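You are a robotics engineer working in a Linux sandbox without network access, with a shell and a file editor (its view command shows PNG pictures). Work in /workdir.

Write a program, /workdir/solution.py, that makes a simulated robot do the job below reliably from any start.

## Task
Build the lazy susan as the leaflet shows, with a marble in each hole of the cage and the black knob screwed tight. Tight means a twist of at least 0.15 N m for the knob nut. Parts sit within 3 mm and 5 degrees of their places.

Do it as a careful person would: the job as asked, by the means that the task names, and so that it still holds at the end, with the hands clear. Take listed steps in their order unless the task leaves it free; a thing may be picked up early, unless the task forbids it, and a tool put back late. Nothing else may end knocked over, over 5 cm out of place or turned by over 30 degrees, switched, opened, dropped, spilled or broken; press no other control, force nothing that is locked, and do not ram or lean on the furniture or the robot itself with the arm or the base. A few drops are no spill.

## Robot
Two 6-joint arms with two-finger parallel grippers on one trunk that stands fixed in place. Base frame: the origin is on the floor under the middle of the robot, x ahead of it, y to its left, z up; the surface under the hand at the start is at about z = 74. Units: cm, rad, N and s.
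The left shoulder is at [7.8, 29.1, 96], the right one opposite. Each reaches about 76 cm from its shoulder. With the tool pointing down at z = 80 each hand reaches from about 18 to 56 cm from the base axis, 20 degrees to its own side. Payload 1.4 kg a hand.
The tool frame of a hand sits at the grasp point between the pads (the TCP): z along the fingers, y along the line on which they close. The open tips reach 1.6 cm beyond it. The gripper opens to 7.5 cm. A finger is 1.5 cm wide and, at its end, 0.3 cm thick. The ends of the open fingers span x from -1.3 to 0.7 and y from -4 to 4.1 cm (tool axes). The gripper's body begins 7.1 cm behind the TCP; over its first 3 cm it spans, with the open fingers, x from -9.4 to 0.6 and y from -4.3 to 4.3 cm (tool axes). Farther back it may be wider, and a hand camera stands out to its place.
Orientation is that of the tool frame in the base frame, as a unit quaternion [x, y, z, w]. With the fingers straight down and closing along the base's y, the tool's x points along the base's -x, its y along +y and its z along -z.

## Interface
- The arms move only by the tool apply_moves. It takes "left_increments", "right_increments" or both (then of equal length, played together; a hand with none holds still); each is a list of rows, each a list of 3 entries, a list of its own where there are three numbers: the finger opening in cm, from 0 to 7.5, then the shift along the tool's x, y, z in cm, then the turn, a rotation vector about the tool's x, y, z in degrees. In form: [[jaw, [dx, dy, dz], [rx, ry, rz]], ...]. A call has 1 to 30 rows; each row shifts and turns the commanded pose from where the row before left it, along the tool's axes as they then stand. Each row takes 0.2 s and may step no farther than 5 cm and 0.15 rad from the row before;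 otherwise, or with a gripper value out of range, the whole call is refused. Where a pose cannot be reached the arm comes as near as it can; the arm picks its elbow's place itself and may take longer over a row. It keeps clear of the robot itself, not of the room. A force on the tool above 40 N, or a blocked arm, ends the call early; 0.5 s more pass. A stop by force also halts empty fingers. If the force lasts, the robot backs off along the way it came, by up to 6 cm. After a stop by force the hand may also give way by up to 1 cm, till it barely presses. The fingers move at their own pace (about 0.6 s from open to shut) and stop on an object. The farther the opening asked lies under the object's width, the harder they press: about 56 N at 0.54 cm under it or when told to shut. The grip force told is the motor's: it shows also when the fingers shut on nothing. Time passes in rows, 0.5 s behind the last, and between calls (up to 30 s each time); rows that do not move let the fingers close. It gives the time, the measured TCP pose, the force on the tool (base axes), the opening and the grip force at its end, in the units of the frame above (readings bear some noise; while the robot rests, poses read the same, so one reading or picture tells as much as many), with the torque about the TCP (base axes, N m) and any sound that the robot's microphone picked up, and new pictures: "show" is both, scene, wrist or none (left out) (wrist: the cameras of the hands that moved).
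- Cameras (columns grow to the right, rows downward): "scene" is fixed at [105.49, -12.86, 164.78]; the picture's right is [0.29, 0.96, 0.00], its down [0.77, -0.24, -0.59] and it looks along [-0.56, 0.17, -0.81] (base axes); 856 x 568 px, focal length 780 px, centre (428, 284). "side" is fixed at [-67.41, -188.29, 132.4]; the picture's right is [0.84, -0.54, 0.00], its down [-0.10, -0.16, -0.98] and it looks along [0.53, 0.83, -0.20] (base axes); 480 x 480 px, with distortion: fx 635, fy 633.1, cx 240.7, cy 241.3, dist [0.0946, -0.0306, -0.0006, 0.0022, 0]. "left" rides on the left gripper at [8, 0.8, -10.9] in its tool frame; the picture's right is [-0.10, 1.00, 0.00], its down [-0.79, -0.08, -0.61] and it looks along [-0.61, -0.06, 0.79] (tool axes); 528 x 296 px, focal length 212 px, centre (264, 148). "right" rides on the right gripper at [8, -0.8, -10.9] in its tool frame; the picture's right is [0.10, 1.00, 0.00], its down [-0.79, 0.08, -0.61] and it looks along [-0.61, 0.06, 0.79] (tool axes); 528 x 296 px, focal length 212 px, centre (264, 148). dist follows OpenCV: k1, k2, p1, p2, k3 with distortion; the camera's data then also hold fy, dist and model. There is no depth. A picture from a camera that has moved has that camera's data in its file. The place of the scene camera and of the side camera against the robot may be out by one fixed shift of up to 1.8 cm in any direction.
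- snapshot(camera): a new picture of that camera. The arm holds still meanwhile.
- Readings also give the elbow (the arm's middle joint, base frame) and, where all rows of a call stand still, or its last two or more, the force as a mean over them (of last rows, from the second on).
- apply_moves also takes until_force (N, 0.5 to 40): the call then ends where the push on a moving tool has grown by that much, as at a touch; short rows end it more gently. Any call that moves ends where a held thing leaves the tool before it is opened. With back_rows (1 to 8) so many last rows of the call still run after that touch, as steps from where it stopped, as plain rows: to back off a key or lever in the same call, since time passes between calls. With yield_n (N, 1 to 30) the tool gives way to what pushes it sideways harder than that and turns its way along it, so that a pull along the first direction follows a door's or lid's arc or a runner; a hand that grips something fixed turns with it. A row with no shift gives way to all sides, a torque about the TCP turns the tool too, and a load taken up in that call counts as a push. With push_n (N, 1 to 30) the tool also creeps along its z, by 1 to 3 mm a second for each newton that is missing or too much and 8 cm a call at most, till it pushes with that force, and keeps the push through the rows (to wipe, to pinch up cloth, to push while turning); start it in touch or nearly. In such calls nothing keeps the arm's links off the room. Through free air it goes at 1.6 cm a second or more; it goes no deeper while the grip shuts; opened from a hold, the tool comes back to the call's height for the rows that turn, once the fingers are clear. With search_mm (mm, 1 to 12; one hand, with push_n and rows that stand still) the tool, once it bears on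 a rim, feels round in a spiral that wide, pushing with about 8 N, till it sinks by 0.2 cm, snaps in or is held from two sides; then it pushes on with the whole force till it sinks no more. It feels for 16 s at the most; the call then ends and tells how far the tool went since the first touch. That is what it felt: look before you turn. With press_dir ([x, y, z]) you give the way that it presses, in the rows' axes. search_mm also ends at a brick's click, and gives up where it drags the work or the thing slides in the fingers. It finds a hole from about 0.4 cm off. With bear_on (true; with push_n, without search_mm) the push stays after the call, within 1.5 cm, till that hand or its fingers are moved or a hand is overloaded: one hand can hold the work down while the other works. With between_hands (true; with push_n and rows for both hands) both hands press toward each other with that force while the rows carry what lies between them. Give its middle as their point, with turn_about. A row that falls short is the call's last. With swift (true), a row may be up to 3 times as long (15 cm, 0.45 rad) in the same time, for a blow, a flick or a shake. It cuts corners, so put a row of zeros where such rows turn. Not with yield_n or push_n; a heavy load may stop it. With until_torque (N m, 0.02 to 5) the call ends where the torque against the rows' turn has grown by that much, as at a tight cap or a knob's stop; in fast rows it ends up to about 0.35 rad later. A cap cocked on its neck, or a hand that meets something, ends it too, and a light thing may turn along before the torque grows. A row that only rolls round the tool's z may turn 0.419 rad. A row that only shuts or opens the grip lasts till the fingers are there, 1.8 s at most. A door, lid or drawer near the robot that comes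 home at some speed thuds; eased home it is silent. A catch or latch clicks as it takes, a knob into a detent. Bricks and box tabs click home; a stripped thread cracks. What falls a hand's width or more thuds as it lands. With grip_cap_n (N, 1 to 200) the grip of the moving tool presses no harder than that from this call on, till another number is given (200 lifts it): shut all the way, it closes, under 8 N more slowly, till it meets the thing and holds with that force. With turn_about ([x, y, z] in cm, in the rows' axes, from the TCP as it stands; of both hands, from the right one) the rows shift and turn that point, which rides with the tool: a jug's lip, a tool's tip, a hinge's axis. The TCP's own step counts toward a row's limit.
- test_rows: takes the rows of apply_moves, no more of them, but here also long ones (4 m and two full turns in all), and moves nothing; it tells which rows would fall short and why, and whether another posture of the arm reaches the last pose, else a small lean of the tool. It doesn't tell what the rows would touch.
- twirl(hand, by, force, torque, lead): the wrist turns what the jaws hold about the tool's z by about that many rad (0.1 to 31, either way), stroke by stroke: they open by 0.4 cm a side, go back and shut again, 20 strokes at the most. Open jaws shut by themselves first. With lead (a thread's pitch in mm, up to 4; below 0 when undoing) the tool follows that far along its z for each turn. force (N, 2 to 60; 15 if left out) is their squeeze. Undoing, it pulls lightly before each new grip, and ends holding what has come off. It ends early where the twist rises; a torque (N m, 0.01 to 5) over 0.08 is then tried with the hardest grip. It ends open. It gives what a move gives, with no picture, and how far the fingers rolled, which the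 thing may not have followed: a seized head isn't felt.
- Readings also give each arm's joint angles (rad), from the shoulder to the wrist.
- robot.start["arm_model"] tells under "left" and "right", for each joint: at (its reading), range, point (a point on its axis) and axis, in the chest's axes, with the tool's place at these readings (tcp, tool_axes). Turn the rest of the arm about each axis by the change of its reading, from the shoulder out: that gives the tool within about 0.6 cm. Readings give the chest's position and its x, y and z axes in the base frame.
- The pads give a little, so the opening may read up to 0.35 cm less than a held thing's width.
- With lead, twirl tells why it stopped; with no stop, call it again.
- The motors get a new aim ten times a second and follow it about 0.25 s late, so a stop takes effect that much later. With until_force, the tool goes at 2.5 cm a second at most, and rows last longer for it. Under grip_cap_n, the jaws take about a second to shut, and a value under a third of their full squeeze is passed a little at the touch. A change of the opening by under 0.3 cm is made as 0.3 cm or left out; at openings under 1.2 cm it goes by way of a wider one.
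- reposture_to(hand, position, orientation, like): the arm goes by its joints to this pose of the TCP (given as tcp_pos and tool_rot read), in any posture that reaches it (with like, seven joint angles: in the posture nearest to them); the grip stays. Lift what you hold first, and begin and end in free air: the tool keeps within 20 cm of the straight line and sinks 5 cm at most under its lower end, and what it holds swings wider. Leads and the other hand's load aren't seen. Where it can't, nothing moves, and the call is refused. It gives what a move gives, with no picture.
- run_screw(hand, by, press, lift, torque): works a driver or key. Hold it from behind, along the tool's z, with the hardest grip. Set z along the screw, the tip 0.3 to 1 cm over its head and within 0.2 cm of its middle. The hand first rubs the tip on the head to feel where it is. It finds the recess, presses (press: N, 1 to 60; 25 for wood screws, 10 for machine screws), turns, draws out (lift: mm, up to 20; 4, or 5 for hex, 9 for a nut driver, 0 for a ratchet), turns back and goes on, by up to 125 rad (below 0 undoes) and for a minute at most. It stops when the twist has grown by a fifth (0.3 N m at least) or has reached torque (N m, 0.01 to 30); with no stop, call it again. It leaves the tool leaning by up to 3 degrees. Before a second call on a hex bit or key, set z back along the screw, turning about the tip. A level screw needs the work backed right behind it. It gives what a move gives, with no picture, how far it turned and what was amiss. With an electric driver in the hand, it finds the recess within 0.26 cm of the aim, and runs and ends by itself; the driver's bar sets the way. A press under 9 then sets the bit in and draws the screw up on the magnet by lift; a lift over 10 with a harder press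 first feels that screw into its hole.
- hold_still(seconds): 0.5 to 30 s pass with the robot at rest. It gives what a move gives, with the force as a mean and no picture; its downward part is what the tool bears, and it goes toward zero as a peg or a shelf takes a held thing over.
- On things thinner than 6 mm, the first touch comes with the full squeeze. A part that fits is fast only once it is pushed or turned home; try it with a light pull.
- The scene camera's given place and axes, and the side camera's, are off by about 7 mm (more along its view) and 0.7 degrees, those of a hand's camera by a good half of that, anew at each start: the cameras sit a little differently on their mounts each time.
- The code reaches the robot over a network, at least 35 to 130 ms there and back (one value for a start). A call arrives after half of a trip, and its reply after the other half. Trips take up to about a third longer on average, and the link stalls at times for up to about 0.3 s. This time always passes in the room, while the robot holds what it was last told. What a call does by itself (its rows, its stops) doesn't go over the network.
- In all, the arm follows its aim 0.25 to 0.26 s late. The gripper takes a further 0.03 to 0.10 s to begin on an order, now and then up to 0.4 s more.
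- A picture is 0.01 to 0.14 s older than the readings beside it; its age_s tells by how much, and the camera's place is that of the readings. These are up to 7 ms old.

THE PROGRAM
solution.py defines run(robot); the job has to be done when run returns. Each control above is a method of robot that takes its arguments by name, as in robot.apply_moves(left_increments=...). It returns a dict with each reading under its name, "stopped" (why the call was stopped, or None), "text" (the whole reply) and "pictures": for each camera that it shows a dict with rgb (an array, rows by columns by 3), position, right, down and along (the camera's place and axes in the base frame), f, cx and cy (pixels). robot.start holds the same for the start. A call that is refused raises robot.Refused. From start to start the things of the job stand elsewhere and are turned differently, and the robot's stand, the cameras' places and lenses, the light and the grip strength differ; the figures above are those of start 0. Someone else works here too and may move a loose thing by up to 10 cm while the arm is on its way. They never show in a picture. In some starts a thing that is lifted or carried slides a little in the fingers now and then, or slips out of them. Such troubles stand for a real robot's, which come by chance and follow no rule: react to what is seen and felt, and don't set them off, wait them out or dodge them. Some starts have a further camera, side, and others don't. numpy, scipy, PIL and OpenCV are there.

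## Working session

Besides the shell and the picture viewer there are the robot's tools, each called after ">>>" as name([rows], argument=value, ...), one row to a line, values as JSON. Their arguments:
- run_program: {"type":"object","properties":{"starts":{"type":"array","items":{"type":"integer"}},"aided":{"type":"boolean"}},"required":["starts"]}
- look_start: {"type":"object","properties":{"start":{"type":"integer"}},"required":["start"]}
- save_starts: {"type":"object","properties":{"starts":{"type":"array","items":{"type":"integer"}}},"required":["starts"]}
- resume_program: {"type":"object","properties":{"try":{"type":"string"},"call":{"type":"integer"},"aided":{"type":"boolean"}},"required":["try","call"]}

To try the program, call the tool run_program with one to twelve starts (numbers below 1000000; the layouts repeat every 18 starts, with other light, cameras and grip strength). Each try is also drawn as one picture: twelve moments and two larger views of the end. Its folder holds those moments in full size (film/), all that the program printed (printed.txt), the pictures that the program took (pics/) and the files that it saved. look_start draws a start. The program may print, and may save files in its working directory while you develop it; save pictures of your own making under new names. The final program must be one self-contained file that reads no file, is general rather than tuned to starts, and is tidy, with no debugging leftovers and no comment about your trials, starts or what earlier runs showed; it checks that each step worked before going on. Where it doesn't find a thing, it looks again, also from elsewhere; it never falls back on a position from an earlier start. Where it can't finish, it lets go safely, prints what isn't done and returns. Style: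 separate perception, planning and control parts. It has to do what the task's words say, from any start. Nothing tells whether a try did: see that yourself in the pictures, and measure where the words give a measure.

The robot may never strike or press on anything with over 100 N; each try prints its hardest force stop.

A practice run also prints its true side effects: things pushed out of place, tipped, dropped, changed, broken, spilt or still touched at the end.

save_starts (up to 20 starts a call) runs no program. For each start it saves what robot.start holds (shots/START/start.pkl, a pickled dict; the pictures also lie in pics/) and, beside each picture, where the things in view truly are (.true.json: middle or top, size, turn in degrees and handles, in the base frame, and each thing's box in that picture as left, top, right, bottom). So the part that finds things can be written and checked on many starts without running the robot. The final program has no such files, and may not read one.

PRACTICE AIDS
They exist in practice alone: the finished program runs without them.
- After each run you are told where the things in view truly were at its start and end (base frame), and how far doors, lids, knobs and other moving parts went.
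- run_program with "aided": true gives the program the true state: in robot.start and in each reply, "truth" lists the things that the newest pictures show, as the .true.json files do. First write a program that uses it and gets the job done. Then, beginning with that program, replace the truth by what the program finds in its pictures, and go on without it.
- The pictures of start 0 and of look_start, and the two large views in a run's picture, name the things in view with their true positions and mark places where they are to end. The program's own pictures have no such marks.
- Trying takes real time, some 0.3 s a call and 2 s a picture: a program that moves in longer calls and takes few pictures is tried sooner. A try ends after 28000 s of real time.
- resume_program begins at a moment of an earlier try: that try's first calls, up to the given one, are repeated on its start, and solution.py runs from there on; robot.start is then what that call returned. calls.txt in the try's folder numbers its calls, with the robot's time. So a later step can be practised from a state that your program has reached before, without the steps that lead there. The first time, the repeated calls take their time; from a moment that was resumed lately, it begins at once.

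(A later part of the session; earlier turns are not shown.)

View /workdir/v/lv.png

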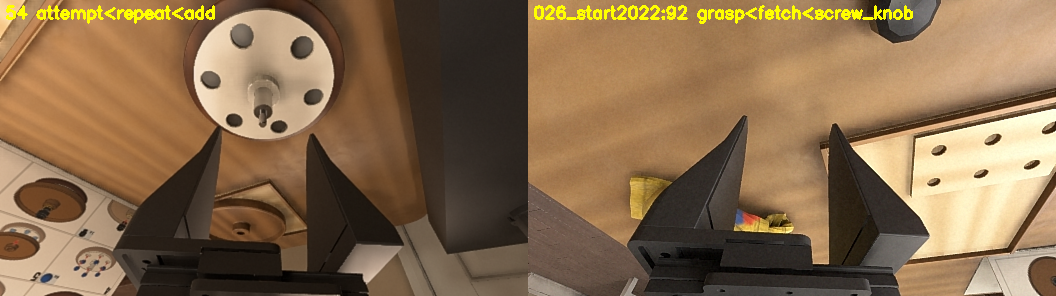

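```bash
cd /workdir && wc -l src/*.py && cat src/a_geometry.py src/b_parts.py src/c_arm.py
```

```text
  109 src/a_geometry.py
  192 src/b_parts.py
  154 src/c_arm.py
  285 src/d_perception.py
  154 src/e_planning.py
  181 src/f_control.py
  611 src/g_job.py
 1686 total
"""Builds the lazy susan: base, bush, cage, six marbles, top, washer, knob nut.

Lengths are in cm and angles in rad. A pose is a 4 x 4 matrix in the base frame.
The sections are: geometry, part models, arm model, perception, planning, control, the job.
"""
from collections import namedtuple
from copy import copy

import cv2
import numpy as np
from scipy.spatial.transform import Rotation

# ---------------------------------------------------------------- geometry

DEG = np.pi / 180
ALONG_X, ALONG_Y, UP = np.eye(3)


def unit(v):
    return v / np.maximum(np.linalg.norm(v, axis=-1, keepdims=True), 1e-9)


def rotation(vector):
    return cv2.Rodrigues(np.asarray(vector, float))[0]


def rotation_vector(matrix):
    return Rotation.from_matrix(matrix).as_rotvec()


def make_pose(place=(0, 0, 0), axes=None):
    pose = np.eye(4)
    pose[:3, 3] = place
    if axes is not None:
        pose[:3, :3] = axes
    return pose


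def upright(place, yaw=0.0):
    return make_pose(place, rotation(yaw * UP))


def inverse(pose):
    return make_pose(-pose[:3, :3].T @ pose[:3, 3], pose[:3, :3].T)


def apply(pose, points):
    return np.asarray(points, float) @ pose[:3, :3].T + pose[:3, 3]


def moved(pose, shift, turn=(0, 0, 0)):
    """The pose shifted, and turned about its own origin, along the base's axes."""
    return make_pose(pose[:3, 3] + shift, rotation(turn) @ pose[:3, :3])


def raised(pose, height):
    return moved(pose, height * UP)


def difference(a, b):
    """The shift and turn that take pose b to pose a."""
    return np.r_[a[:3, 3] - b[:3, 3], rotation_vector(a[:3, :3] @ b[:3, :3].T)]


def lever(offset):
    """Maps a small shift and turn about a point to the same motion about a point `offset` away."""
    matrix = np.eye(6)
    matrix[:3, 3:] = np.cross(np.eye(3), offset).T
    return matrix


def spread(across, up, lean, spin):
    """Covariance of a pose from its standard deviations."""
    return np.diag(np.square([across, across, up, lean, lean, spin]))


def turned_covariance(covariance, axes):
    both = np.kron(np.eye(2), axes)
    return both @ covariance @ both.T


def lean_of(pose):
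    """The angle between a pose's z axis and the vertical."""
    return np.arccos(np.clip(pose[2, 2], -1, 1))


def levelled(pose):
    """The pose turned the shortest way so that its z axis is vertical."""
    return moved(pose, 0, unit(np.cross(pose[:3, 2], UP)) * lean_of(pose))


def tool_axes(yaw, tilt, roll=0.0):
    """Fingers that point down and `tilt` forward along the heading `yaw`; with no roll they close level."""
    return rotation(yaw * UP) @ rotation([0, -tilt, 0]) @ rotation(roll * UP) @ np.diag([-1.0, 1.0, -1.0])


def heading(vector):
    return np.arctan2(vector[1], vector[0])


def yaw_of(tool):
    return np.arctan2(-tool[0, 1], tool[1, 1])


def apart(a, b):
    """Level distance between two points."""
    return np.hypot(a[0] - b[0], a[1] - b[1])


# ---------------------------------------------------------------- part models

TABLE_Z = 74.0

# How the colour changes across an edge, outward from the part's axis (weights of log R, G, B).
ANY = (0.0, 0.0, 0.0)
BRIGHTER, DARKER = (0.4, 0.4, 0.2), (-0.4, -0.4, -0.2)
BLUER, REDDER = (-0.8, 0.0, 0.8), (0.8, 0.0, -0.8)
WHITER, WOODIER = (-0.5, 0.1, 0.8), (0.5, -0.1, -0.8)
WARMER = (0.9, 0.2, -0.3)

Solid = namedtuple("Solid", "inner outer low high")
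# A ring's `near` tone holds on the half toward the eye; None stands for an edge too faint to use.
Ring = namedtuple("Ring", "radius z near far at", defaults=[(0, 0)])
Wall = namedtuple("Wall", "radius low high tone")
Ball = namedtuple("Ball", "radius z tone at", defaults=[(0, 0)])
# The colour on a circle about the axis, as ranges of what View.colours measures; glare may wash out a shiny one.
Paint = namedtuple("Paint", "radius z blueness yellowness brightness shiny", defaults=[(-9, 9)] * 3 + [False])
# The point `height` up a part's axis goes `depth` beyond the TCP, and the tips stay above the height `floor`.
Grip = namedtuple("Grip", "height depth floor opening width force")
Outline = namedtuple("Outline", "points tangents outward tones groups")


def subset(outline, keep):
    return Outline(*(field[keep] for field in outline))


def hidden(points, eye, solids):
    """Which points the solids, all about the z axis, hide from the eye."""
    covered, ray = np.zeros(len(points), bool), eye - points
    climb = np.where(abs(ray[:, 2]) < 1e-6, 1e-6, ray[:, 2])
    nearest = -(points * ray)[:, :2].sum(1) / np.maximum((ray[:, :2] ** 2).sum(1), 1e-9)
    for solid in solids:
        ends = np.array([solid.low + 0.03 - points[:, 2], solid.high - 0.03 - points[:, 2]]) / climb
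        enter, leave = np.maximum(ends.min(0), 0), np.minimum(ends.max(0), 1)
        along = np.array([enter, leave, np.clip(nearest, enter, np.maximum(enter, leave))])
        radii = np.linalg.norm(points[:, :2] + along[..., None] * ray[:, :2], axis=-1)
        covered |= (leave > enter) & (radii[2] < solid.outer - 0.03) & (radii.max(0) > solid.inner + 0.03)
    return covered


def circle(first, second, radius, spacing):
    """Unit vectors outward from and along a circle, about `spacing` apart."""
    count = int(np.clip(2 * np.pi * radius / spacing, 10, 120))
    angles = (np.arange(count)[:, None] + 0.5) * 2 * np.pi / count
    return np.cos(angles) * first + np.sin(angles) * second, np.cos(angles) * second - np.sin(angles) * first


def trace(feature, eye, spacing):
    """Points, tangents, outward directions and tones of one feature as seen from the eye."""
    if isinstance(feature, Wall):
        toward, distance = unit(eye * [1, 1, 0]), max(np.hypot(*eye[:2]), 1.01 * feature.radius)
        ahead = feature.radius / distance
        length = (feature.high - feature.low) * distance / np.linalg.norm(eye)
        count = int(np.clip(length / spacing, 2, 30))
        sides = np.repeat([[-1.0], [1.0]], count, 0)
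        outward = ahead * toward + sides * np.sqrt(1 - ahead ** 2) * np.cross(UP, toward)
        heights = np.tile(np.linspace(feature.low, feature.high, count + 2)[1:-1], 2)
        points = feature.radius * outward + heights[:, None] * UP
        return points, np.tile(UP, (2 * count, 1)), outward, np.tile(feature.tone, (2 * count, 1))
    centre = np.r_[feature.at, feature.z]
    toward = unit(eye - centre)
    side = unit(np.cross(UP, toward + 1e-6))
    if isinstance(feature, Ball):
        outward, tangents = circle(side, np.cross(toward, side), feature.radius, spacing)
        ahead = feature.radius / np.linalg.norm(eye - centre)
        points = centre + feature.radius * (ahead * toward + np.sqrt(1 - ahead ** 2) * outward)
        return points, tangents, outward, np.tile(feature.tone, (len(points), 1))
    outward, tangents = circle(side, np.cross(UP, side), feature.radius, spacing)
    points = centre + feature.radius * outward
    near = (outward * (eye - points)).sum(1) > 0
    keep = np.where(near, feature.near is not None, feature.far is not None)
    tones = np.where(near[:, None], feature.near or ANY, feature.far or ANY)
    return points[keep], tangents[keep], outward[keep], tones[keep]


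class Shape:
    """A body of revolution about its z axis, with the origin under its foot.

    `facets` is how far it is from round, and `proof` the share of its edges that a picture has to bear out.
    """

    def __init__(self, name, solids, features, paint=None, grip=None, silhouette=False, facets=0.0, proof=0.55):
        self.name, self.solids, self.features, self.paint, self.grip = name, solids, features, paint, grip
        self.silhouette, self.facets, self.proof = silhouette, facets, proof
        self.radius = max(solid.outer for solid in solids)
        self.height = max(solid.high for solid in solids)

    def outline(self, eye, spacing):
        """The edges that can be seen from the eye, in the shape's own frame."""
        traces = [trace(feature, eye, spacing) for feature in self.features]
        groups = np.repeat(np.arange(len(traces)), [len(t[0]) for t in traces])
        outline = Outline(*(np.concatenate(field) for field in zip(*traces)), groups)
        covered = hidden(outline.points, eye, self.solids)
        if self.silhouette:
            covered |= hidden(outline.points, 2 * outline.points - eye, self.solids)
        return subset(outline, ~covered)

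    def centred(self):
        """The shape with only those features that don't depend on its turn about the axis."""
        shape = copy(self)
        shape.features = [feature for feature in self.features if not any(getattr(feature, "at", ()))]
        return shape


def lifted(items, rise):
    """Solids or features, set higher by `rise`."""
    return [item._replace(**{key: getattr(item, key) + rise for key in ("z", "low", "high") if key in item._fields})
            for item in items]


HOLES = [(6.2 * np.cos(k * np.pi / 3), 6.2 * np.sin(k * np.pi / 3)) for k in range(6)]
BOLT_TIP = 9.6

BASE = Shape("base", [Solid(0, 9.5, 0, 2.0), Solid(0, 0.4, 2.0, BOLT_TIP)],
             [Ring(5.0, 2.0, WHITER, WHITER), Ring(7.4, 2.0, WOODIER, WOODIER), Ring(9.5, 2.0, None, ANY),
              Ring(9.5, 0, BRIGHTER, None)],
             Paint(6.2, 2.0, (-0.9, 0.6)), Grip(6.0, 0.0, 2.0, 4.0, 0.75, 200))
BUSH = Shape("bush", [Solid(0.45, 1.0, 0, 5.5)],
             [Ring(0.45, 5.5, BRIGHTER, BRIGHTER), Ring(1.0, 5.5, WOODIER, WOODIER), Wall(1.0, 0, 5.5, ANY),
              Ring(1.0, 0, ANY, None)],
             Paint(0.72, 5.5, (-1.3, 0.6), brightness=(-1.5, 9)), Grip(4.2, 0.0, 0.0, 4.0, 1.9, 200), proof=0.62)
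CAGE = Shape("cage", [Solid(1.04, 8.1, 0, 0.71), Solid(1.04, 1.9, 0.71, 2.0)],
             [Ring(8.11, 0.71, DARKER, WOODIER), Ring(1.04, 2.0, BRIGHTER, BRIGHTER)]
             + [Ring(1.17, 0.71, BRIGHTER, BRIGHTER, hole) for hole in HOLES],
             Paint(4.2, 0.71, (-0.7, 0.6)), Grip(1.55, 1.0, 0.78, 6.0, 3.7, 200))
MARBLE = Shape("marble", [Solid(0, 0.7, 0.4, 1.8), Solid(0, 1.0, 0.8, 1.4)], [Ball(1.05, 1.1, REDDER)],
               Paint(0.55, 1.1, (0.3, 9)), Grip(1.1, 0.85, 0.2, 3.6, 2.1, 15))
TOP = Shape("top", [Solid(1.05, 11.1, 0, 1.2), Solid(10.7, 11.1, 1.2, 2.3), Solid(1.05, 2.19, 1.2, 2.97)],
            [Ring(11.15, 2.1, DARKER, None), Ring(11.36, 2.07, None, ANY), Ring(10.74, 2.3, None, BRIGHTER),
             Ring(10.43, 1.22, None, DARKER), Ring(2.2, 2.97, DARKER, None), Ring(2.2, 1.3, BRIGHTER, None),
             Ring(1.05, 3.2, BRIGHTER, BRIGHTER)],
            Paint(6.2, 1.2, (-2.8, -0.7)), Grip(2.3, 1.0, 1.3, 6.5, 4.3, 200))
WASHER = Shape("washer", [Solid(0.45, 1.6, 0, 0.9)],
               [Ring(1.585, 0.9, None, ANY), Ring(1.585, 0, BLUER, None), Ring(0.45, 0.9, BRIGHTER, BRIGHTER)],
               Paint(1.05, 0.9, yellowness=(0.7, 9), shiny=True), Grip(0.55, 1.25, 0.07, 5.0, 3.1, 200), proof=0.7)
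KNOB = Shape("knob", [Solid(0, 1.14, 0, 2.0), Solid(0, 1.73, 2.0, 3.69), Solid(0, 1.4, 3.69, 4.1)],
             [Ring(1.4, 4.1, None, ANY), Ring(1.73, 3.69, None, WARMER), Wall(1.73, 2.0, 3.69, WARMER),
              Ring(1.73, 2.0, WARMER, None), Wall(1.14, 0, 2.0, WARMER), Ring(1.14, 0, WARMER, None)],
             Paint(0.9, 2.3, (-1.1, 0.6), brightness=(-9, 0.2)), Grip(3.0, 0.6, 2.2, 5.5, 3.4, 25),
             silhouette=True, facets=0.04, proof=0.6)

# How high each part's foot lies over the table when it sits in its place.
SEATS = {BUSH: 2.0, CAGE: 2.08, MARBLE: 2.0, TOP: 4.2, WASHER: 7.45, KNOB: 8.35}


def assembly(parts, filled=()):
    """The base with these parts on it and marbles in these holes, with the edges that then show."""
    solids = BASE.solids + [solid for part in parts for solid in lifted(part.solids, SEATS[part])]
    if TOP in parts:
        features = lifted(TOP.features[:-1], SEATS[TOP])
        features += lifted(WASHER.features[:2], SEATS[WASHER]) if WASHER in parts else []
    elif CAGE in parts:
        empty = [feature for feature in CAGE.features[2:] if feature.at not in filled]
        marbles = [MARBLE.features[0]._replace(at=hole) for hole in filled]
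        features = BASE.features[2:] + lifted(CAGE.features[:1] + empty, SEATS[CAGE]) + lifted(marbles, SEATS[MARBLE])
    else:
        features = BASE.features
    clear = 0.2 + max([7.5] + [SEATS[part] + part.height for part in parts])
    return Shape("stack", solids, features, grip=BASE.grip._replace(height=clear + 0.6, depth=1.0, floor=clear))


# A finger's corners in the tool frame, with y counted outward from its pad.
FINGER = np.array([[-4.61, 0, -4.43], [-1.18, 0, 0.7], [-0.27, 0, 1.52], [0.46, 0, 1.58], [0.65, 0.24, 1.44],
                   [0.66, 0.5, -0.04], [0.69, 0.72, -1.35], [0.71, 1.83, -4.03], [0.7, 3.6, -6.0],
                   [-4.6, 3.6, -7.0], [-4.6, 0, -7.0], [0.7, 0, -7.0]])


class Fingers:
    """The outline of a hand's own two fingers in its camera, in the tool frame."""

    # Two corners, the direction away from the finger, and how many points lie between.
    EDGES = [(0, 1, (-1, 0, 0.6), 14), (1, 2, (-1, 0, 0.8), 3), (3, 4, (0, 0, 1), 3), (4, 5, (0, 1, 0), 8),
             (5, 6, (0, 1, 0), 8), (6, 7, (0, 1, 0), 10)]
    radius, height, facets, silhouette = 0, 0, 0, False

    def __init__(self, opening):
        self.corners = [(FINGER + [0, opening / 2, 0]) * [1, side, 1] for side in (-1, 1)]

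    def outline(self, eye, spacing):
        rows = [(corners[a] + (k + 0.5) / count * (corners[b] - corners[a]), unit(corners[b] - corners[a]),
                 np.multiply(away, [1, side, 1]), BRIGHTER, 0)
                for side, corners in zip((-1, 1), self.corners)
                for a, b, away, count in self.EDGES for k in range(count)]
        return Outline(*(np.array(field) for field in zip(*rows)))

    def hulls(self):
        """Sets of corners whose convex hulls cover the fingers, and one for the rack behind them."""
        fingers = [corners[piece] for corners in self.corners for piece in (np.r_[0:8], np.r_[0, 7:12])]
        return fingers, np.array([[x, y, -6.5] for x in (-9.4, 0.6) for y in (-4.8, 4.8)])


# ---------------------------------------------------------------- arm model

JOINTS = [0, 1, 3, 4, 5, 6]
# A level thing on the table as a hand's camera saw it. Sightings with one `landmark` share its place.
Sighting = namedtuple("Sighting", "joints reading in_camera covariance landmark")


class ArmModel:
    """One arm's kinematics as its motors tell them, and the learnt errors of those readings."""

    # Joint offsets, give under the arm's weight, camera shift and turn, the foot's shift and turn.
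    ERROR_SIGMA = np.r_[np.array([0.5, 1, 1, 3, 3, 3]) * DEG, np.array([0.15, 0.2, 0.5, 1]) * DEG,
                        [0.1] * 3, [0.3 * DEG] * 3, 0.2, 0.2, 0.4, 0.4 * DEG, 0.7 * DEG, 0.2 * DEG]
    LINK_MASSES = np.array([1.4, 1.0, 0.5, 0.9])
    HAND_CORNERS = [[x, side * y, z] for side in (-1, 1)
                    for x, y, z in [(0, 4.5, 0), (1, 7, -7), (-7, 6, -8), (9.5, 0, -10.5)]]

    def __init__(self, start, side, mount):
        model = start["arm_model"][side]
        chest = make_pose(start["chest position"], np.array(start["chest axes"]).T)
        self.home = np.array(model["at"])[JOINTS]
        self.limits = np.array(model["range"])[JOINTS]
        self.points = apply(chest, np.array(model["point"])[JOINTS])
        self.axes = unit(np.array(model["axis"])[JOINTS] @ chest[:3, :3].T)
        axes = Rotation.from_matrix(np.array(model["tool_axes"]).T).as_matrix()
        self.tool = chest @ make_pose(model["tcp"], axes)
        self.foot = self.points[0]
        self.errors = np.zeros(len(self.ERROR_SIGMA))
        self.covariance = np.diag(self.ERROR_SIGMA ** 2)
        self.mount = mount
        self.sightings = []
        self.origin = np.zeros(3)

    def chain(self, joints):
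        """The tool's pose, and each joint's axis and a point on it."""
        turn, shift, axes, points = np.eye(3), np.zeros(3), [], []
        for axis, point, angle in zip(self.axes, self.points, joints - self.home):
            axes.append(turn @ axis)
            points.append(turn @ point + shift)
            turn = turn @ rotation(axis * angle)
            shift = points[-1] - turn @ point
        return make_pose(shift, turn) @ self.tool, np.array(axes), np.array(points)

    @staticmethod
    def jacobian(place, axes, points):
        return np.r_[np.cross(axes, place - points).T, axes.T]

    def solve(self, pose, guess=None):
        """Joint angles for a pose as read, or None where it is out of reach."""
        if guess is None:
            guess = self.home.copy()
            guess[1:] = 0.4, 1.5, 1.0, 1.57, 0
            swing = heading(pose[:3, 3] - self.foot) - heading(self.points[3] - self.foot)
            guess[0] += swing * self.axes[0, 2]
        joints, weight = guess.copy(), np.array([1, 1, 1, 20, 20, 20])
        for _ in range(30):
            tool, axes, points = self.chain(joints)
            miss = weight * difference(pose, tool)
            if np.linalg.norm(miss) < 2e-3:
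                return joints
            slope = weight[:, None] * self.jacobian(tool[:3, 3], axes, points)
            step = np.linalg.solve(slope.T @ slope + 0.05 * np.eye(6), slope.T @ miss)
            joints = np.clip(joints + step / max(1, 2 * abs(step).max()), *self.limits.T)
        return None

    def swing(self, joints, point, shift):
        """The tool's turn when the three big joints alone shift a point that rides on it."""
        _, axes, points = self.chain(joints)
        slope = self.jacobian(point, axes[:3], points[:3])
        return slope[3:] @ np.linalg.solve(slope[:3], shift)

    def weight_moments(self, joints):
        """Roughly the moments (N m) that the arm's weight puts on its joints."""
        tool, axes, points = self.chain(joints)
        centres = [points[1:3].mean(0), points[2:4].mean(0), points[4], points[5] + 4 * tool[:3, 2]]
        moments = np.zeros(6)
        for joint, first in zip((1, 2, 3, 4), (0, 1, 2, 3)):
            arm = self.LINK_MASSES[first:] @ (centres[first:] - points[joint])
            moments[joint] = axes[joint] @ np.cross(arm, -0.098 * UP)
        return moments

    def correct(self, joints, tool):
        """The camera's true pose for a tool pose as read, and its derivatives by the errors."""
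        e, moments = self.errors, self.weight_moments(joints)
        bent, axes, points = self.chain(joints + e[:6] + np.r_[0, e[6:10], 0] * moments)
        foot = moved(make_pose(self.foot), e[16:19] + self.origin, e[19:22]) @ make_pose(-self.foot)
        flange = foot @ bent @ inverse(self.chain(joints)[0]) @ tool
        camera = flange @ moved(self.mount, e[10:13], e[13:16])
        by_joint = self.jacobian(camera[:3, 3], axes, points)
        slope = np.c_[by_joint, (by_joint * moments)[:, 1:5], np.kron(np.eye(2), flange[:3, :3]),
                      lever(camera[:3, 3] - self.foot)]
        return camera, slope

    def true_tool(self, joints, tool):
        return self.correct(joints, tool)[0] @ inverse(self.mount)

    def as_read(self, pose, guess=None):
        """The reading and the joint angles at which the fingers truly have this pose."""
        tool, joints = pose, guess
        if joints is None:
            joints = self.solve(moved(pose, 6 * unit(self.foot - pose[:3, 3])))
        for _ in range(3):
            if joints is None:
                break
            read = self.chain(joints)[0]
            tool = read @ inverse(self.true_tool(joints, read)) @ pose
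            joints = self.solve(tool, joints)
        return tool, joints

    def reaches(self, pose, margin=2.0):
        """Whether the arm gets to this pose with a margin to stretch farther and to turn every joint."""
        joints = self.as_read(moved(pose, margin * self.outward(pose[:3, 3])))[1]
        return joints is not None and (abs(joints[:, None] - self.limits) > 0.05).all()

    def clears_body(self, pose):
        """Whether the hand keeps off the arm's own column and off the beam that carries both arms."""
        corners = apply(pose, self.HAND_CORNERS) - self.foot
        by_beam, by_column = corners[corners[:, 2] < -5.4], corners[corners[:, 2] < 15]
        return (by_beam[:, 0] > 11).all() and (np.hypot(*by_column.T[:2]) > 7.5).all()

    def outward(self, point):
        return unit((point - self.foot) * [1, 1, 0])

    def bearing(self, point):
        return heading(point - self.foot)

    def learn(self, sighting):
        """Fits the errors so that all sightings so far show their landmarks level, on the table and in one place."""
        self.sightings.append(sighting)
        landmarks = sorted({s.landmark for s in self.sightings})
        count = len(self.errors)
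        known = np.diag(np.r_[self.ERROR_SIGMA ** -2, np.full(2 * len(landmarks), 1e-8)])
        for _ in range(3):
            equations = [self.equations(s, np.equal(landmarks, s.landmark)) for s in self.sightings]
            slopes, misses = (np.array(field) for field in zip(*equations))
            pull, trust = -known[:, :count] @ self.errors, np.ones(len(misses))
            for _ in range(4):
                normal = known + np.einsum("k,kia,kib->ab", trust, slopes, slopes)
                step = np.linalg.solve(normal, pull + np.einsum("k,kia,ki->a", trust, slopes, misses))
                trust = 1 / (1 + ((misses - slopes @ step) ** 2).sum(1) / 15)
            self.errors = self.errors + step[:count]
        self.covariance = np.linalg.inv(normal)[:count, :count]

    def equations(self, sighting, landmark):
        """A sighting's five whitened equations in the errors and the landmarks' places."""
        camera, slope = self.correct(sighting.joints, sighting.reading)
        seen = camera @ sighting.in_camera
        outward = lever(seen[:3, 3] - camera[:3, 3])
        noise = (sighting.covariance + outward @ spread(0.08, 0.08, 0.15 * DEG, 0.15 * DEG) @ outward.T)[:5, :5]
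        whiten = np.linalg.inv(np.linalg.cholesky(noise))
        miss = np.r_[TABLE_Z * UP - seen[:3, 3], np.cross(seen[:3, 2], UP)[:2]]
        return whiten @ np.c_[(outward @ slope)[:5], -np.kron(landmark, np.eye(5, 2))], whiten @ miss
```

```bash
cd /workdir && cat src/d_perception.py
```

```text
# ---------------------------------------------------------------- perception

GAMMA = 2.2
# Where something is believed to be; `support` is the share of its edges in view that a picture bore out.
Thing = namedtuple("Thing", "shape pose covariance support", defaults=[0.0])


class View:
    """A hand camera's picture, its pose with the covariance `doubt`, and the fingers that hide part of it."""

    def __init__(self, picture, camera, doubt, tool=None, opening=0.0):
        self.light = cv2.GaussianBlur((picture["rgb"].astype("f4") / 255) ** GAMMA, (0, 0), 0.6)
        self.camera, self.eye, self.doubt, self.tool, self.opening = camera, camera[:3, 3], doubt, tool, opening
        self.focal, self.centre = picture["f"], np.array([picture["cx"], picture["cy"]]) - 0.5
        self.size = np.array(self.light.shape[1::-1])
        self.gradients = {}
        self.fingers, self.rack = np.zeros((2, *self.light.shape[:2]), np.uint8)
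        if tool is not None:
            fingers, rack = Fingers(opening).hulls()
            for mask, corners in [(self.fingers, piece) for piece in fingers] + [(self.rack, rack)]:
                hull = cv2.convexHull(np.int32(np.round(self.project(apply(tool, corners)))))
                cv2.fillPoly(mask, [hull], 1)
                cv2.polylines(mask, [hull], True, 1, 7)
        self.brightness = np.median(self.light.mean(2)[(self.fingers | self.rack) == 0])

    def project(self, points):
        local = (points - self.eye) @ self.camera[:3, :3]
        return self.focal * local[..., :2] / np.maximum(local[..., 2:], 0.5) + self.centre

    def pixel_size(self, point):
        return max((point - self.eye) @ self.camera[:3, 2], 5.0) / self.focal

    def doubt_at(self, point):
        """The covariance that the camera's own uncertain pose lends to a thing at this point."""
        outward = lever(point - self.eye)
        return outward @ self.doubt @ outward.T

    def cells(self, pixels):
        column, row = np.moveaxis(np.clip(np.round(pixels), 0, self.size - 1).astype(int), -1, 0)
        return row, column

    def shows(self, points, dark=False):
        """Which points lie in the picture and clear of the hand; a dark thing is lost against the fingers."""
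        pixels = self.project(points)
        cells = self.cells(pixels)
        free = self.fingers[cells] == 0
        if self.tool is not None and not dark:
            free |= abs((points - self.tool[:3, 3]) @ self.tool[:3, 1]) < self.opening / 2 - 0.25
        return free & (self.rack[cells] == 0) & ((pixels >= 3) & (pixels < self.size - 3)).all(-1)

    def hides(self, points, things, margin):
        """Which points lie behind any of these things."""
        covered = np.zeros(len(points), bool)
        for thing in things:
            back = inverse(thing.pose)
            grown = [Solid(0, s.outer + margin, s.low - margin / 2, s.high + margin / 2) for s in thing.shape.solids]
            covered |= hidden(apply(back, points), apply(back, self.eye), grown)
        return covered

    def edges(self, shape, pose, spacing, blockers):
        """A shape's outline in the base frame, with its pixels and their normals."""
        size = self.pixel_size(pose[:3, 3])
        local = shape.outline(apply(inverse(pose), self.eye), spacing * size)
        turn = pose[:3, :3].T
        outline = Outline(apply(pose, local.points), local.tangents @ turn, local.outward @ turn, *local[3:])
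        outline = subset(outline, ~self.hides(outline.points, blockers, 2 * size))
        pixels = self.project(outline.points)
        normals = unit(self.project(outline.points + 0.01 * outline.tangents) - pixels)[:, ::-1] * [1, -1]
        away = self.project(outline.points + 0.01 * outline.outward) - pixels
        return outline, pixels, normals * np.where((away * normals).sum(1) < 0, -1, 1)[:, None]

    def gradient(self, blur):
        """Steps of log colour along the columns and the rows."""
        if blur not in self.gradients:
            smooth = cv2.GaussianBlur(np.log(self.light + 0.01), (0, 0), blur) * (blur + 0.7)
            self.gradients[blur] = np.stack([cv2.Sobel(smooth, -1, 1, 0), cv2.Sobel(smooth, -1, 0, 1)], 2) / 4
        return self.gradients[blur]

    def find_edges(self, pixels, normals, tones, reach):
        """For each pixel, the offset along its normal of the likeliest edge, and that edge's contrast."""
        offsets = np.arange(-reach - 1, reach + 1.01, 0.5)
        line = pixels[:, None] + offsets[:, None] * normals[:, None]
        beside = normals[:, None, ::-1] * [1, -1]
        profile = sum(cv2.remap(self.light, (line + k * beside).astype("f4"), None, cv2.INTER_CUBIC,
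                                borderMode=cv2.BORDER_REPLICATE) for k in (-1, 0, 1)) / 3
        steps = (profile[:, 2:] - profile[:, :-2]) / (abs(profile.mean(1, keepdims=True)) + 0.01)
        response = np.where(tones.any(1)[:, None], (steps * tones[:, None]).sum(-1),
                            0.55 * np.linalg.norm(steps, axis=-1))
        before, middle, after = response[:, :-2], response[:, 1:-1], response[:, 2:]
        offsets = offsets[2:-2]
        liking = np.sqrt(np.maximum(middle, 0)) * np.exp(-0.5 * (offsets / reach) ** 2)
        liking *= (middle >= before) & (middle > after)
        best = np.arange(len(pixels)), liking.argmax(1)
        bend = np.minimum(before[best] - 2 * middle[best] + after[best], -1e-6)
        between = np.clip(0.25 * (before[best] - after[best]) / bend, -0.5, 0.5)
        return offsets[best[1]] + between, np.where(liking[best] > 0, middle[best], 0)

    def colours(self, points):
        """The logs of blueness, yellowness and brightness (against the whole picture's) at these points."""
        red, green, blue = np.moveaxis(self.light[self.cells(self.project(points))] + 0.004, -1, 0)
        return np.log([blue / red, green ** 2 / (red * blue), (red + green + blue) / (3 * self.brightness)])

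    def clutter(self, points):
        """How strong an edge shows at each point (0 to 1); unseen points count as doubtful."""
        steps = self.gradient(1.0)[self.cells(self.project(points))]
        strength = np.sqrt((steps ** 2).sum((-1, -2)) / 3)
        return np.where(self.shows(points, dark=True), np.clip((strength - 0.12) / 0.2, 0, 1), 0.1)


def painted(view, shape, pose, shifts=np.zeros((1, 3))):
    """Whether the picture has the shape's colour at each of these shifts of a pose."""
    paint = shape.paint
    points = apply(pose, paint.radius * circle(ALONG_X, ALONG_Y, 1, 0.5)[0] + paint.z * UP) + shifts[:, None]
    shown = view.shows(points)
    colours = view.colours(points)
    right = np.all([(low < value) & (value < high) for value, (low, high) in zip(colours, paint[2:5])], 0)
    right |= paint.shiny & (colours[2] > 0.25)
    return (right & shown).sum(1) > 0.6 * shown.sum(1)


def match(view, shape, pose, shifts, blur, blockers=()):
    """How well the picture shows the shape at each of these small shifts of a pose (-1 to 1)."""
    outline, _, normals = view.edges(shape, pose, 2 * blur + 1, blockers)
    if len(normals) < 6:
        return np.zeros(len(shifts))
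    signed, members = outline.tones.any(1), np.bincount(outline.groups)
    tones = np.where(signed[:, None], outline.tones, BRIGHTER)
    scores = []
    for chunk in np.array_split(shifts, len(shifts) // 2000 + 1):
        points = outline.points + chunk[:, None]
        steps = np.einsum("knac,nc->kna", view.gradient(blur)[view.cells(view.project(points))], tones)
        across, along = (steps * normals).sum(-1), (steps * normals[:, ::-1] * [1, -1]).sum(-1)
        strength = np.where(signed, across, abs(across)) - abs(along)
        weights = view.shows(points, shape.silhouette) / np.sqrt(members[outline.groups])
        whole = np.maximum(weights.sum(1), 0.55 * np.sqrt(members).sum())
        scores.append((weights * strength / (abs(strength) + 0.12)).sum(1) / whole)
    return np.concatenate(scores)


def grid(*spans):
    """All sums of steps along the given (direction, reach, step) spans."""
    shifts = np.zeros((1, 3))
    for direction, reach, step in spans:
        count = np.round(reach / step)
        line = np.arange(-count, count + 1)[:, None] * step * np.asarray(direction)
        shifts = (shifts[:, None] + line).reshape(-1, 3)
    return shifts


def refine(view, shape, pose, prior, covariance, blockers=(), reaches=(3, 2, 1.5, 1.5)):
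    """Pulls a pose onto the picture's edges, weighed against a prior pose with this covariance."""
    known, slack = np.linalg.inv(covariance), shape.facets / view.pixel_size(pose[:3, 3])
    for reach in np.add(reaches, slack):
        outline, pixels, normals = view.edges(shape, pose, 2.5, blockers)
        shown = view.shows(outline.points, shape.silhouette)
        outline, pixels, normals = subset(outline, shown), pixels[shown], normals[shown]
        if len(pixels) < 8:
            return Thing(shape, prior, covariance)
        misses, contrasts = view.find_edges(pixels, normals, outline.tones, reach)
        local = (outline.points - view.eye) @ view.camera[:3, :3]
        by_point = np.c_[normals, -(normals * local[:, :2]).sum(1) / local[:, 2]] @ view.camera[:3, :3].T
        by_point *= view.focal / local[:, 2:]
        # Each feature's edge may also lie a little inward or outward as a whole.
        members = np.eye(outline.groups.max() + 1)[outline.groups]
        slope = np.c_[by_point, np.cross(outline.points - pose[:3, 3], by_point), members]
        held = np.eye(slope.shape[1]) / 0.2 ** 2
        held[:6, :6] = known
        pull = np.r_[known @ difference(prior, pose), np.zeros(members.shape[1])]
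        trust, left = contrasts ** 2 / (contrasts ** 2 + 0.08 ** 2) / (0.4 + slack) ** 2, misses
        for width in (reach, 0.5 * reach, 0.3 * reach + 0.5 * slack):
            weighted = slope.T * trust / (1 + (left / width) ** 2)
            normal = weighted @ slope + held
            step = np.linalg.solve(normal, weighted @ misses + pull)
            left = misses - slope @ step
        pose = moved(pose, step[:3], step[3:6])
    shares = 1 / np.sqrt(members.sum(0))[outline.groups]
    support = np.average((abs(left) < 0.8 + slack) * np.minimum(contrasts / 0.08, 1), weights=shares)
    return Thing(shape, pose, np.linalg.inv(normal)[:6, :6], support)


def locate(view, shape, prior, covariance, blockers=()):
    """Looks for a shape wherever the prior's covariance lets it be, and fits it there."""
    middle = apply(prior, [0, 0, shape.height / 2])
    size, sight = view.pixel_size(middle), unit(middle - view.eye)
    variances, directions = np.linalg.eigh(covariance[:3, :3])
    spans, blur = [], 1.0 if shape.radius < 15 * size or variances[2] < (4 * size) ** 2 else 2.0
    for sigma, direction in zip(np.sqrt(variances), directions.T):
        in_picture = np.linalg.norm(np.cross(direction, sight)) + shape.radius / (size * view.focal)
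        spans.append((direction, 3 * sigma, max(1.5 * blur * size / min(in_picture, 1.0), sigma / 6)))
    shifts = grid(*spans)
    distances = np.einsum("ka,ab,kb->k", shifts, np.linalg.inv(covariance[:3, :3]), shifts)
    shifts, distances = shifts[distances < 10], distances[distances < 10]
    scores = match(view, shape, prior, shifts, blur, blockers) - 0.005 * distances
    start = moved(prior, shifts[scores.argmax()])
    return refine(view, shape, start, prior, covariance, blockers, (2 + 1.5 * blur, 3, 2, 1.5, 1.5))


def recognise(view, thing, blockers=()):
    """The thing where the picture shows it, near where it was believed to be; None if it isn't there."""
    shape, pose = thing.shape, thing.pose
    covariance = thing.covariance + view.doubt_at(pose[:3, 3])
    round_shape = shape.centred()
    if len(round_shape.features) < len(shape.features) and covariance[5, 5] > (3 * DEG) ** 2:
        rough = locate(view, round_shape, pose, covariance, blockers).pose
        spins = [upright(0, angle) for angle in np.arange(-30, 30, 2) * DEG]
        spin = max(spins, key=lambda s: match(view, shape, rough @ s, np.zeros((1, 3)), 1.0, blockers)[0])
        fit = refine(view, shape, rough @ spin, pose @ spin, covariance, blockers)
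    else:
        fit = locate(view, shape, pose, covariance, blockers)
    return fit if fit.support > shape.proof and (not shape.paint or painted(view, shape, fit.pose)[0]) else None


def scan(view, shape, place, reach, rise=0.5, blockers=()):
    """Upright things of this shape within `reach` of a place and about `rise` of its height, likeliest first."""
    cell, round_shape, hits = 6.0, shape.centred(), []
    for centre in place + grid((ALONG_X, reach, cell), (ALONG_Y, reach, cell)):
        pixel, size = view.project(centre), view.pixel_size(centre)
        drop = view.eye[2] - centre[2]
        if (pixel < -20).any() or (pixel > view.size + 20).any() or apart(centre, view.eye) > 2.2 * drop:
            continue
        blur = 1.0 if shape.radius < 15 * size else 2.0
        step, depth = 1.5 * blur * size, rise + np.sqrt(view.doubt_at(centre)[2, 2])
        sight = (view.eye - centre) / drop
        shifts = grid((ALONG_X, cell / 2, step), (ALONG_Y, cell / 2, step), (sight, depth, step * drop / shape.radius))
        if shape.paint:
            shifts = shifts[painted(view, shape, upright(centre), shifts)]
        if len(shifts):
            scores = match(view, round_shape, upright(centre), shifts, blur, blockers)
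            hits += [(scores[k], centre + shifts[k]) for k in np.flatnonzero(scores > 0.2)]
    tried, found = [], []
    for _, spot in sorted(hits, key=lambda hit: -hit[0]):
        if len(tried) < 12 and all(apart(spot, other) > 1.6 * shape.radius for other in tried):
            tried.append(spot)
            guess = Thing(shape, upright(spot), spread(0.3, rise, 0.5 * DEG, 30 * DEG))
            found.append(recognise(view, guess, blockers))
    return sorted(filter(None, found), key=lambda thing: -thing.support)


def find_again(view, thing, reach=12.0, blockers=(), wanted=lambda thing: True):
    """The thing where it was believed to be, or else the nearest like it within reach; None if there is none."""
    found = recognise(view, thing, blockers)
    if found and wanted(found):
        return found
    others = filter(wanted, scan(view, thing.shape, thing.pose[:3, 3], reach, blockers=blockers))
    return min(others, key=lambda other: apart(other.pose[:3, 3], thing.pose[:3, 3]) - 50 * other.support, default=None)


def at_rest(thing, across=0.2):
    """What to expect of a thing that was just seen, given that it stands level."""
    up = np.sqrt(thing.covariance[2, 2] + 0.1 ** 2)
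    return thing._replace(pose=levelled(thing.pose), covariance=spread(across, up, 0.3 * DEG, 5 * DEG))


def measure_mount(picture, opening, mount):
    """The camera's pose in the frame of the fingers, from where it shows them; None if they aren't clear."""
    outward = lever(-mount[:3, 3])
    covariance = outward @ spread(0.3, 0.3, 0.3 * DEG, 0.3 * DEG) @ outward.T
    fit = locate(View(picture, mount, None), Fingers(opening), np.eye(4), covariance)
    return inverse(fit.pose) @ mount if fit.support > 0.6 else None


def measure_load(view, load):
    """Where a held part lies now, in the tool frame; None if it doesn't show between the fingers."""
    outward = lever(load.pose[:3, 3] - [0, 0, 0.8])
    ahead, pivot = (0.1, 0.1) if load.shape is MARBLE else (0.3, 2.5)
    fits = []
    for slack in (0.3, 1, 3):
        in_grip = np.diag(np.square([ahead * slack, 0.05, 0.3 * slack, 0.7 * DEG, pivot * slack * DEG, 0.7 * DEG]))
        covariance = turned_covariance(outward @ in_grip @ outward.T, view.tool[:3, :3])
        fits.append(locate(view, load.shape, view.tool @ load.pose, covariance))
    fit = fits[np.argmax([fit.support - 0.08 * k for k, fit in enumerate(fits)])]
    return fit._replace(pose=inverse(view.tool) @ fit.pose) if fit.support > 0.45 else None


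def filled_holes(view, stack, before):
    """The cage's holes that hold a marble; one that the picture doesn't show stays as it was before."""
    filled = []
    for hole in HOLES:
        seat = stack.pose @ make_pose([*hole, SEATS[MARBLE]])
        points = apply(seat, MARBLE.paint.radius * circle(ALONG_X, ALONG_Y, 1, 0.5)[0] + MARBLE.paint.z * UP)
        shown = view.shows(points, dark=True) & ~view.hides(points, [stack._replace(shape=assembly([BUSH]))], 0.3)
        blue = view.colours(points)[0] > MARBLE.paint.blueness[0]
        if blue[shown].mean() > 0.6 if shown.mean() > 0.4 else hole in before:
            filled.append(hole)
    return filled
```

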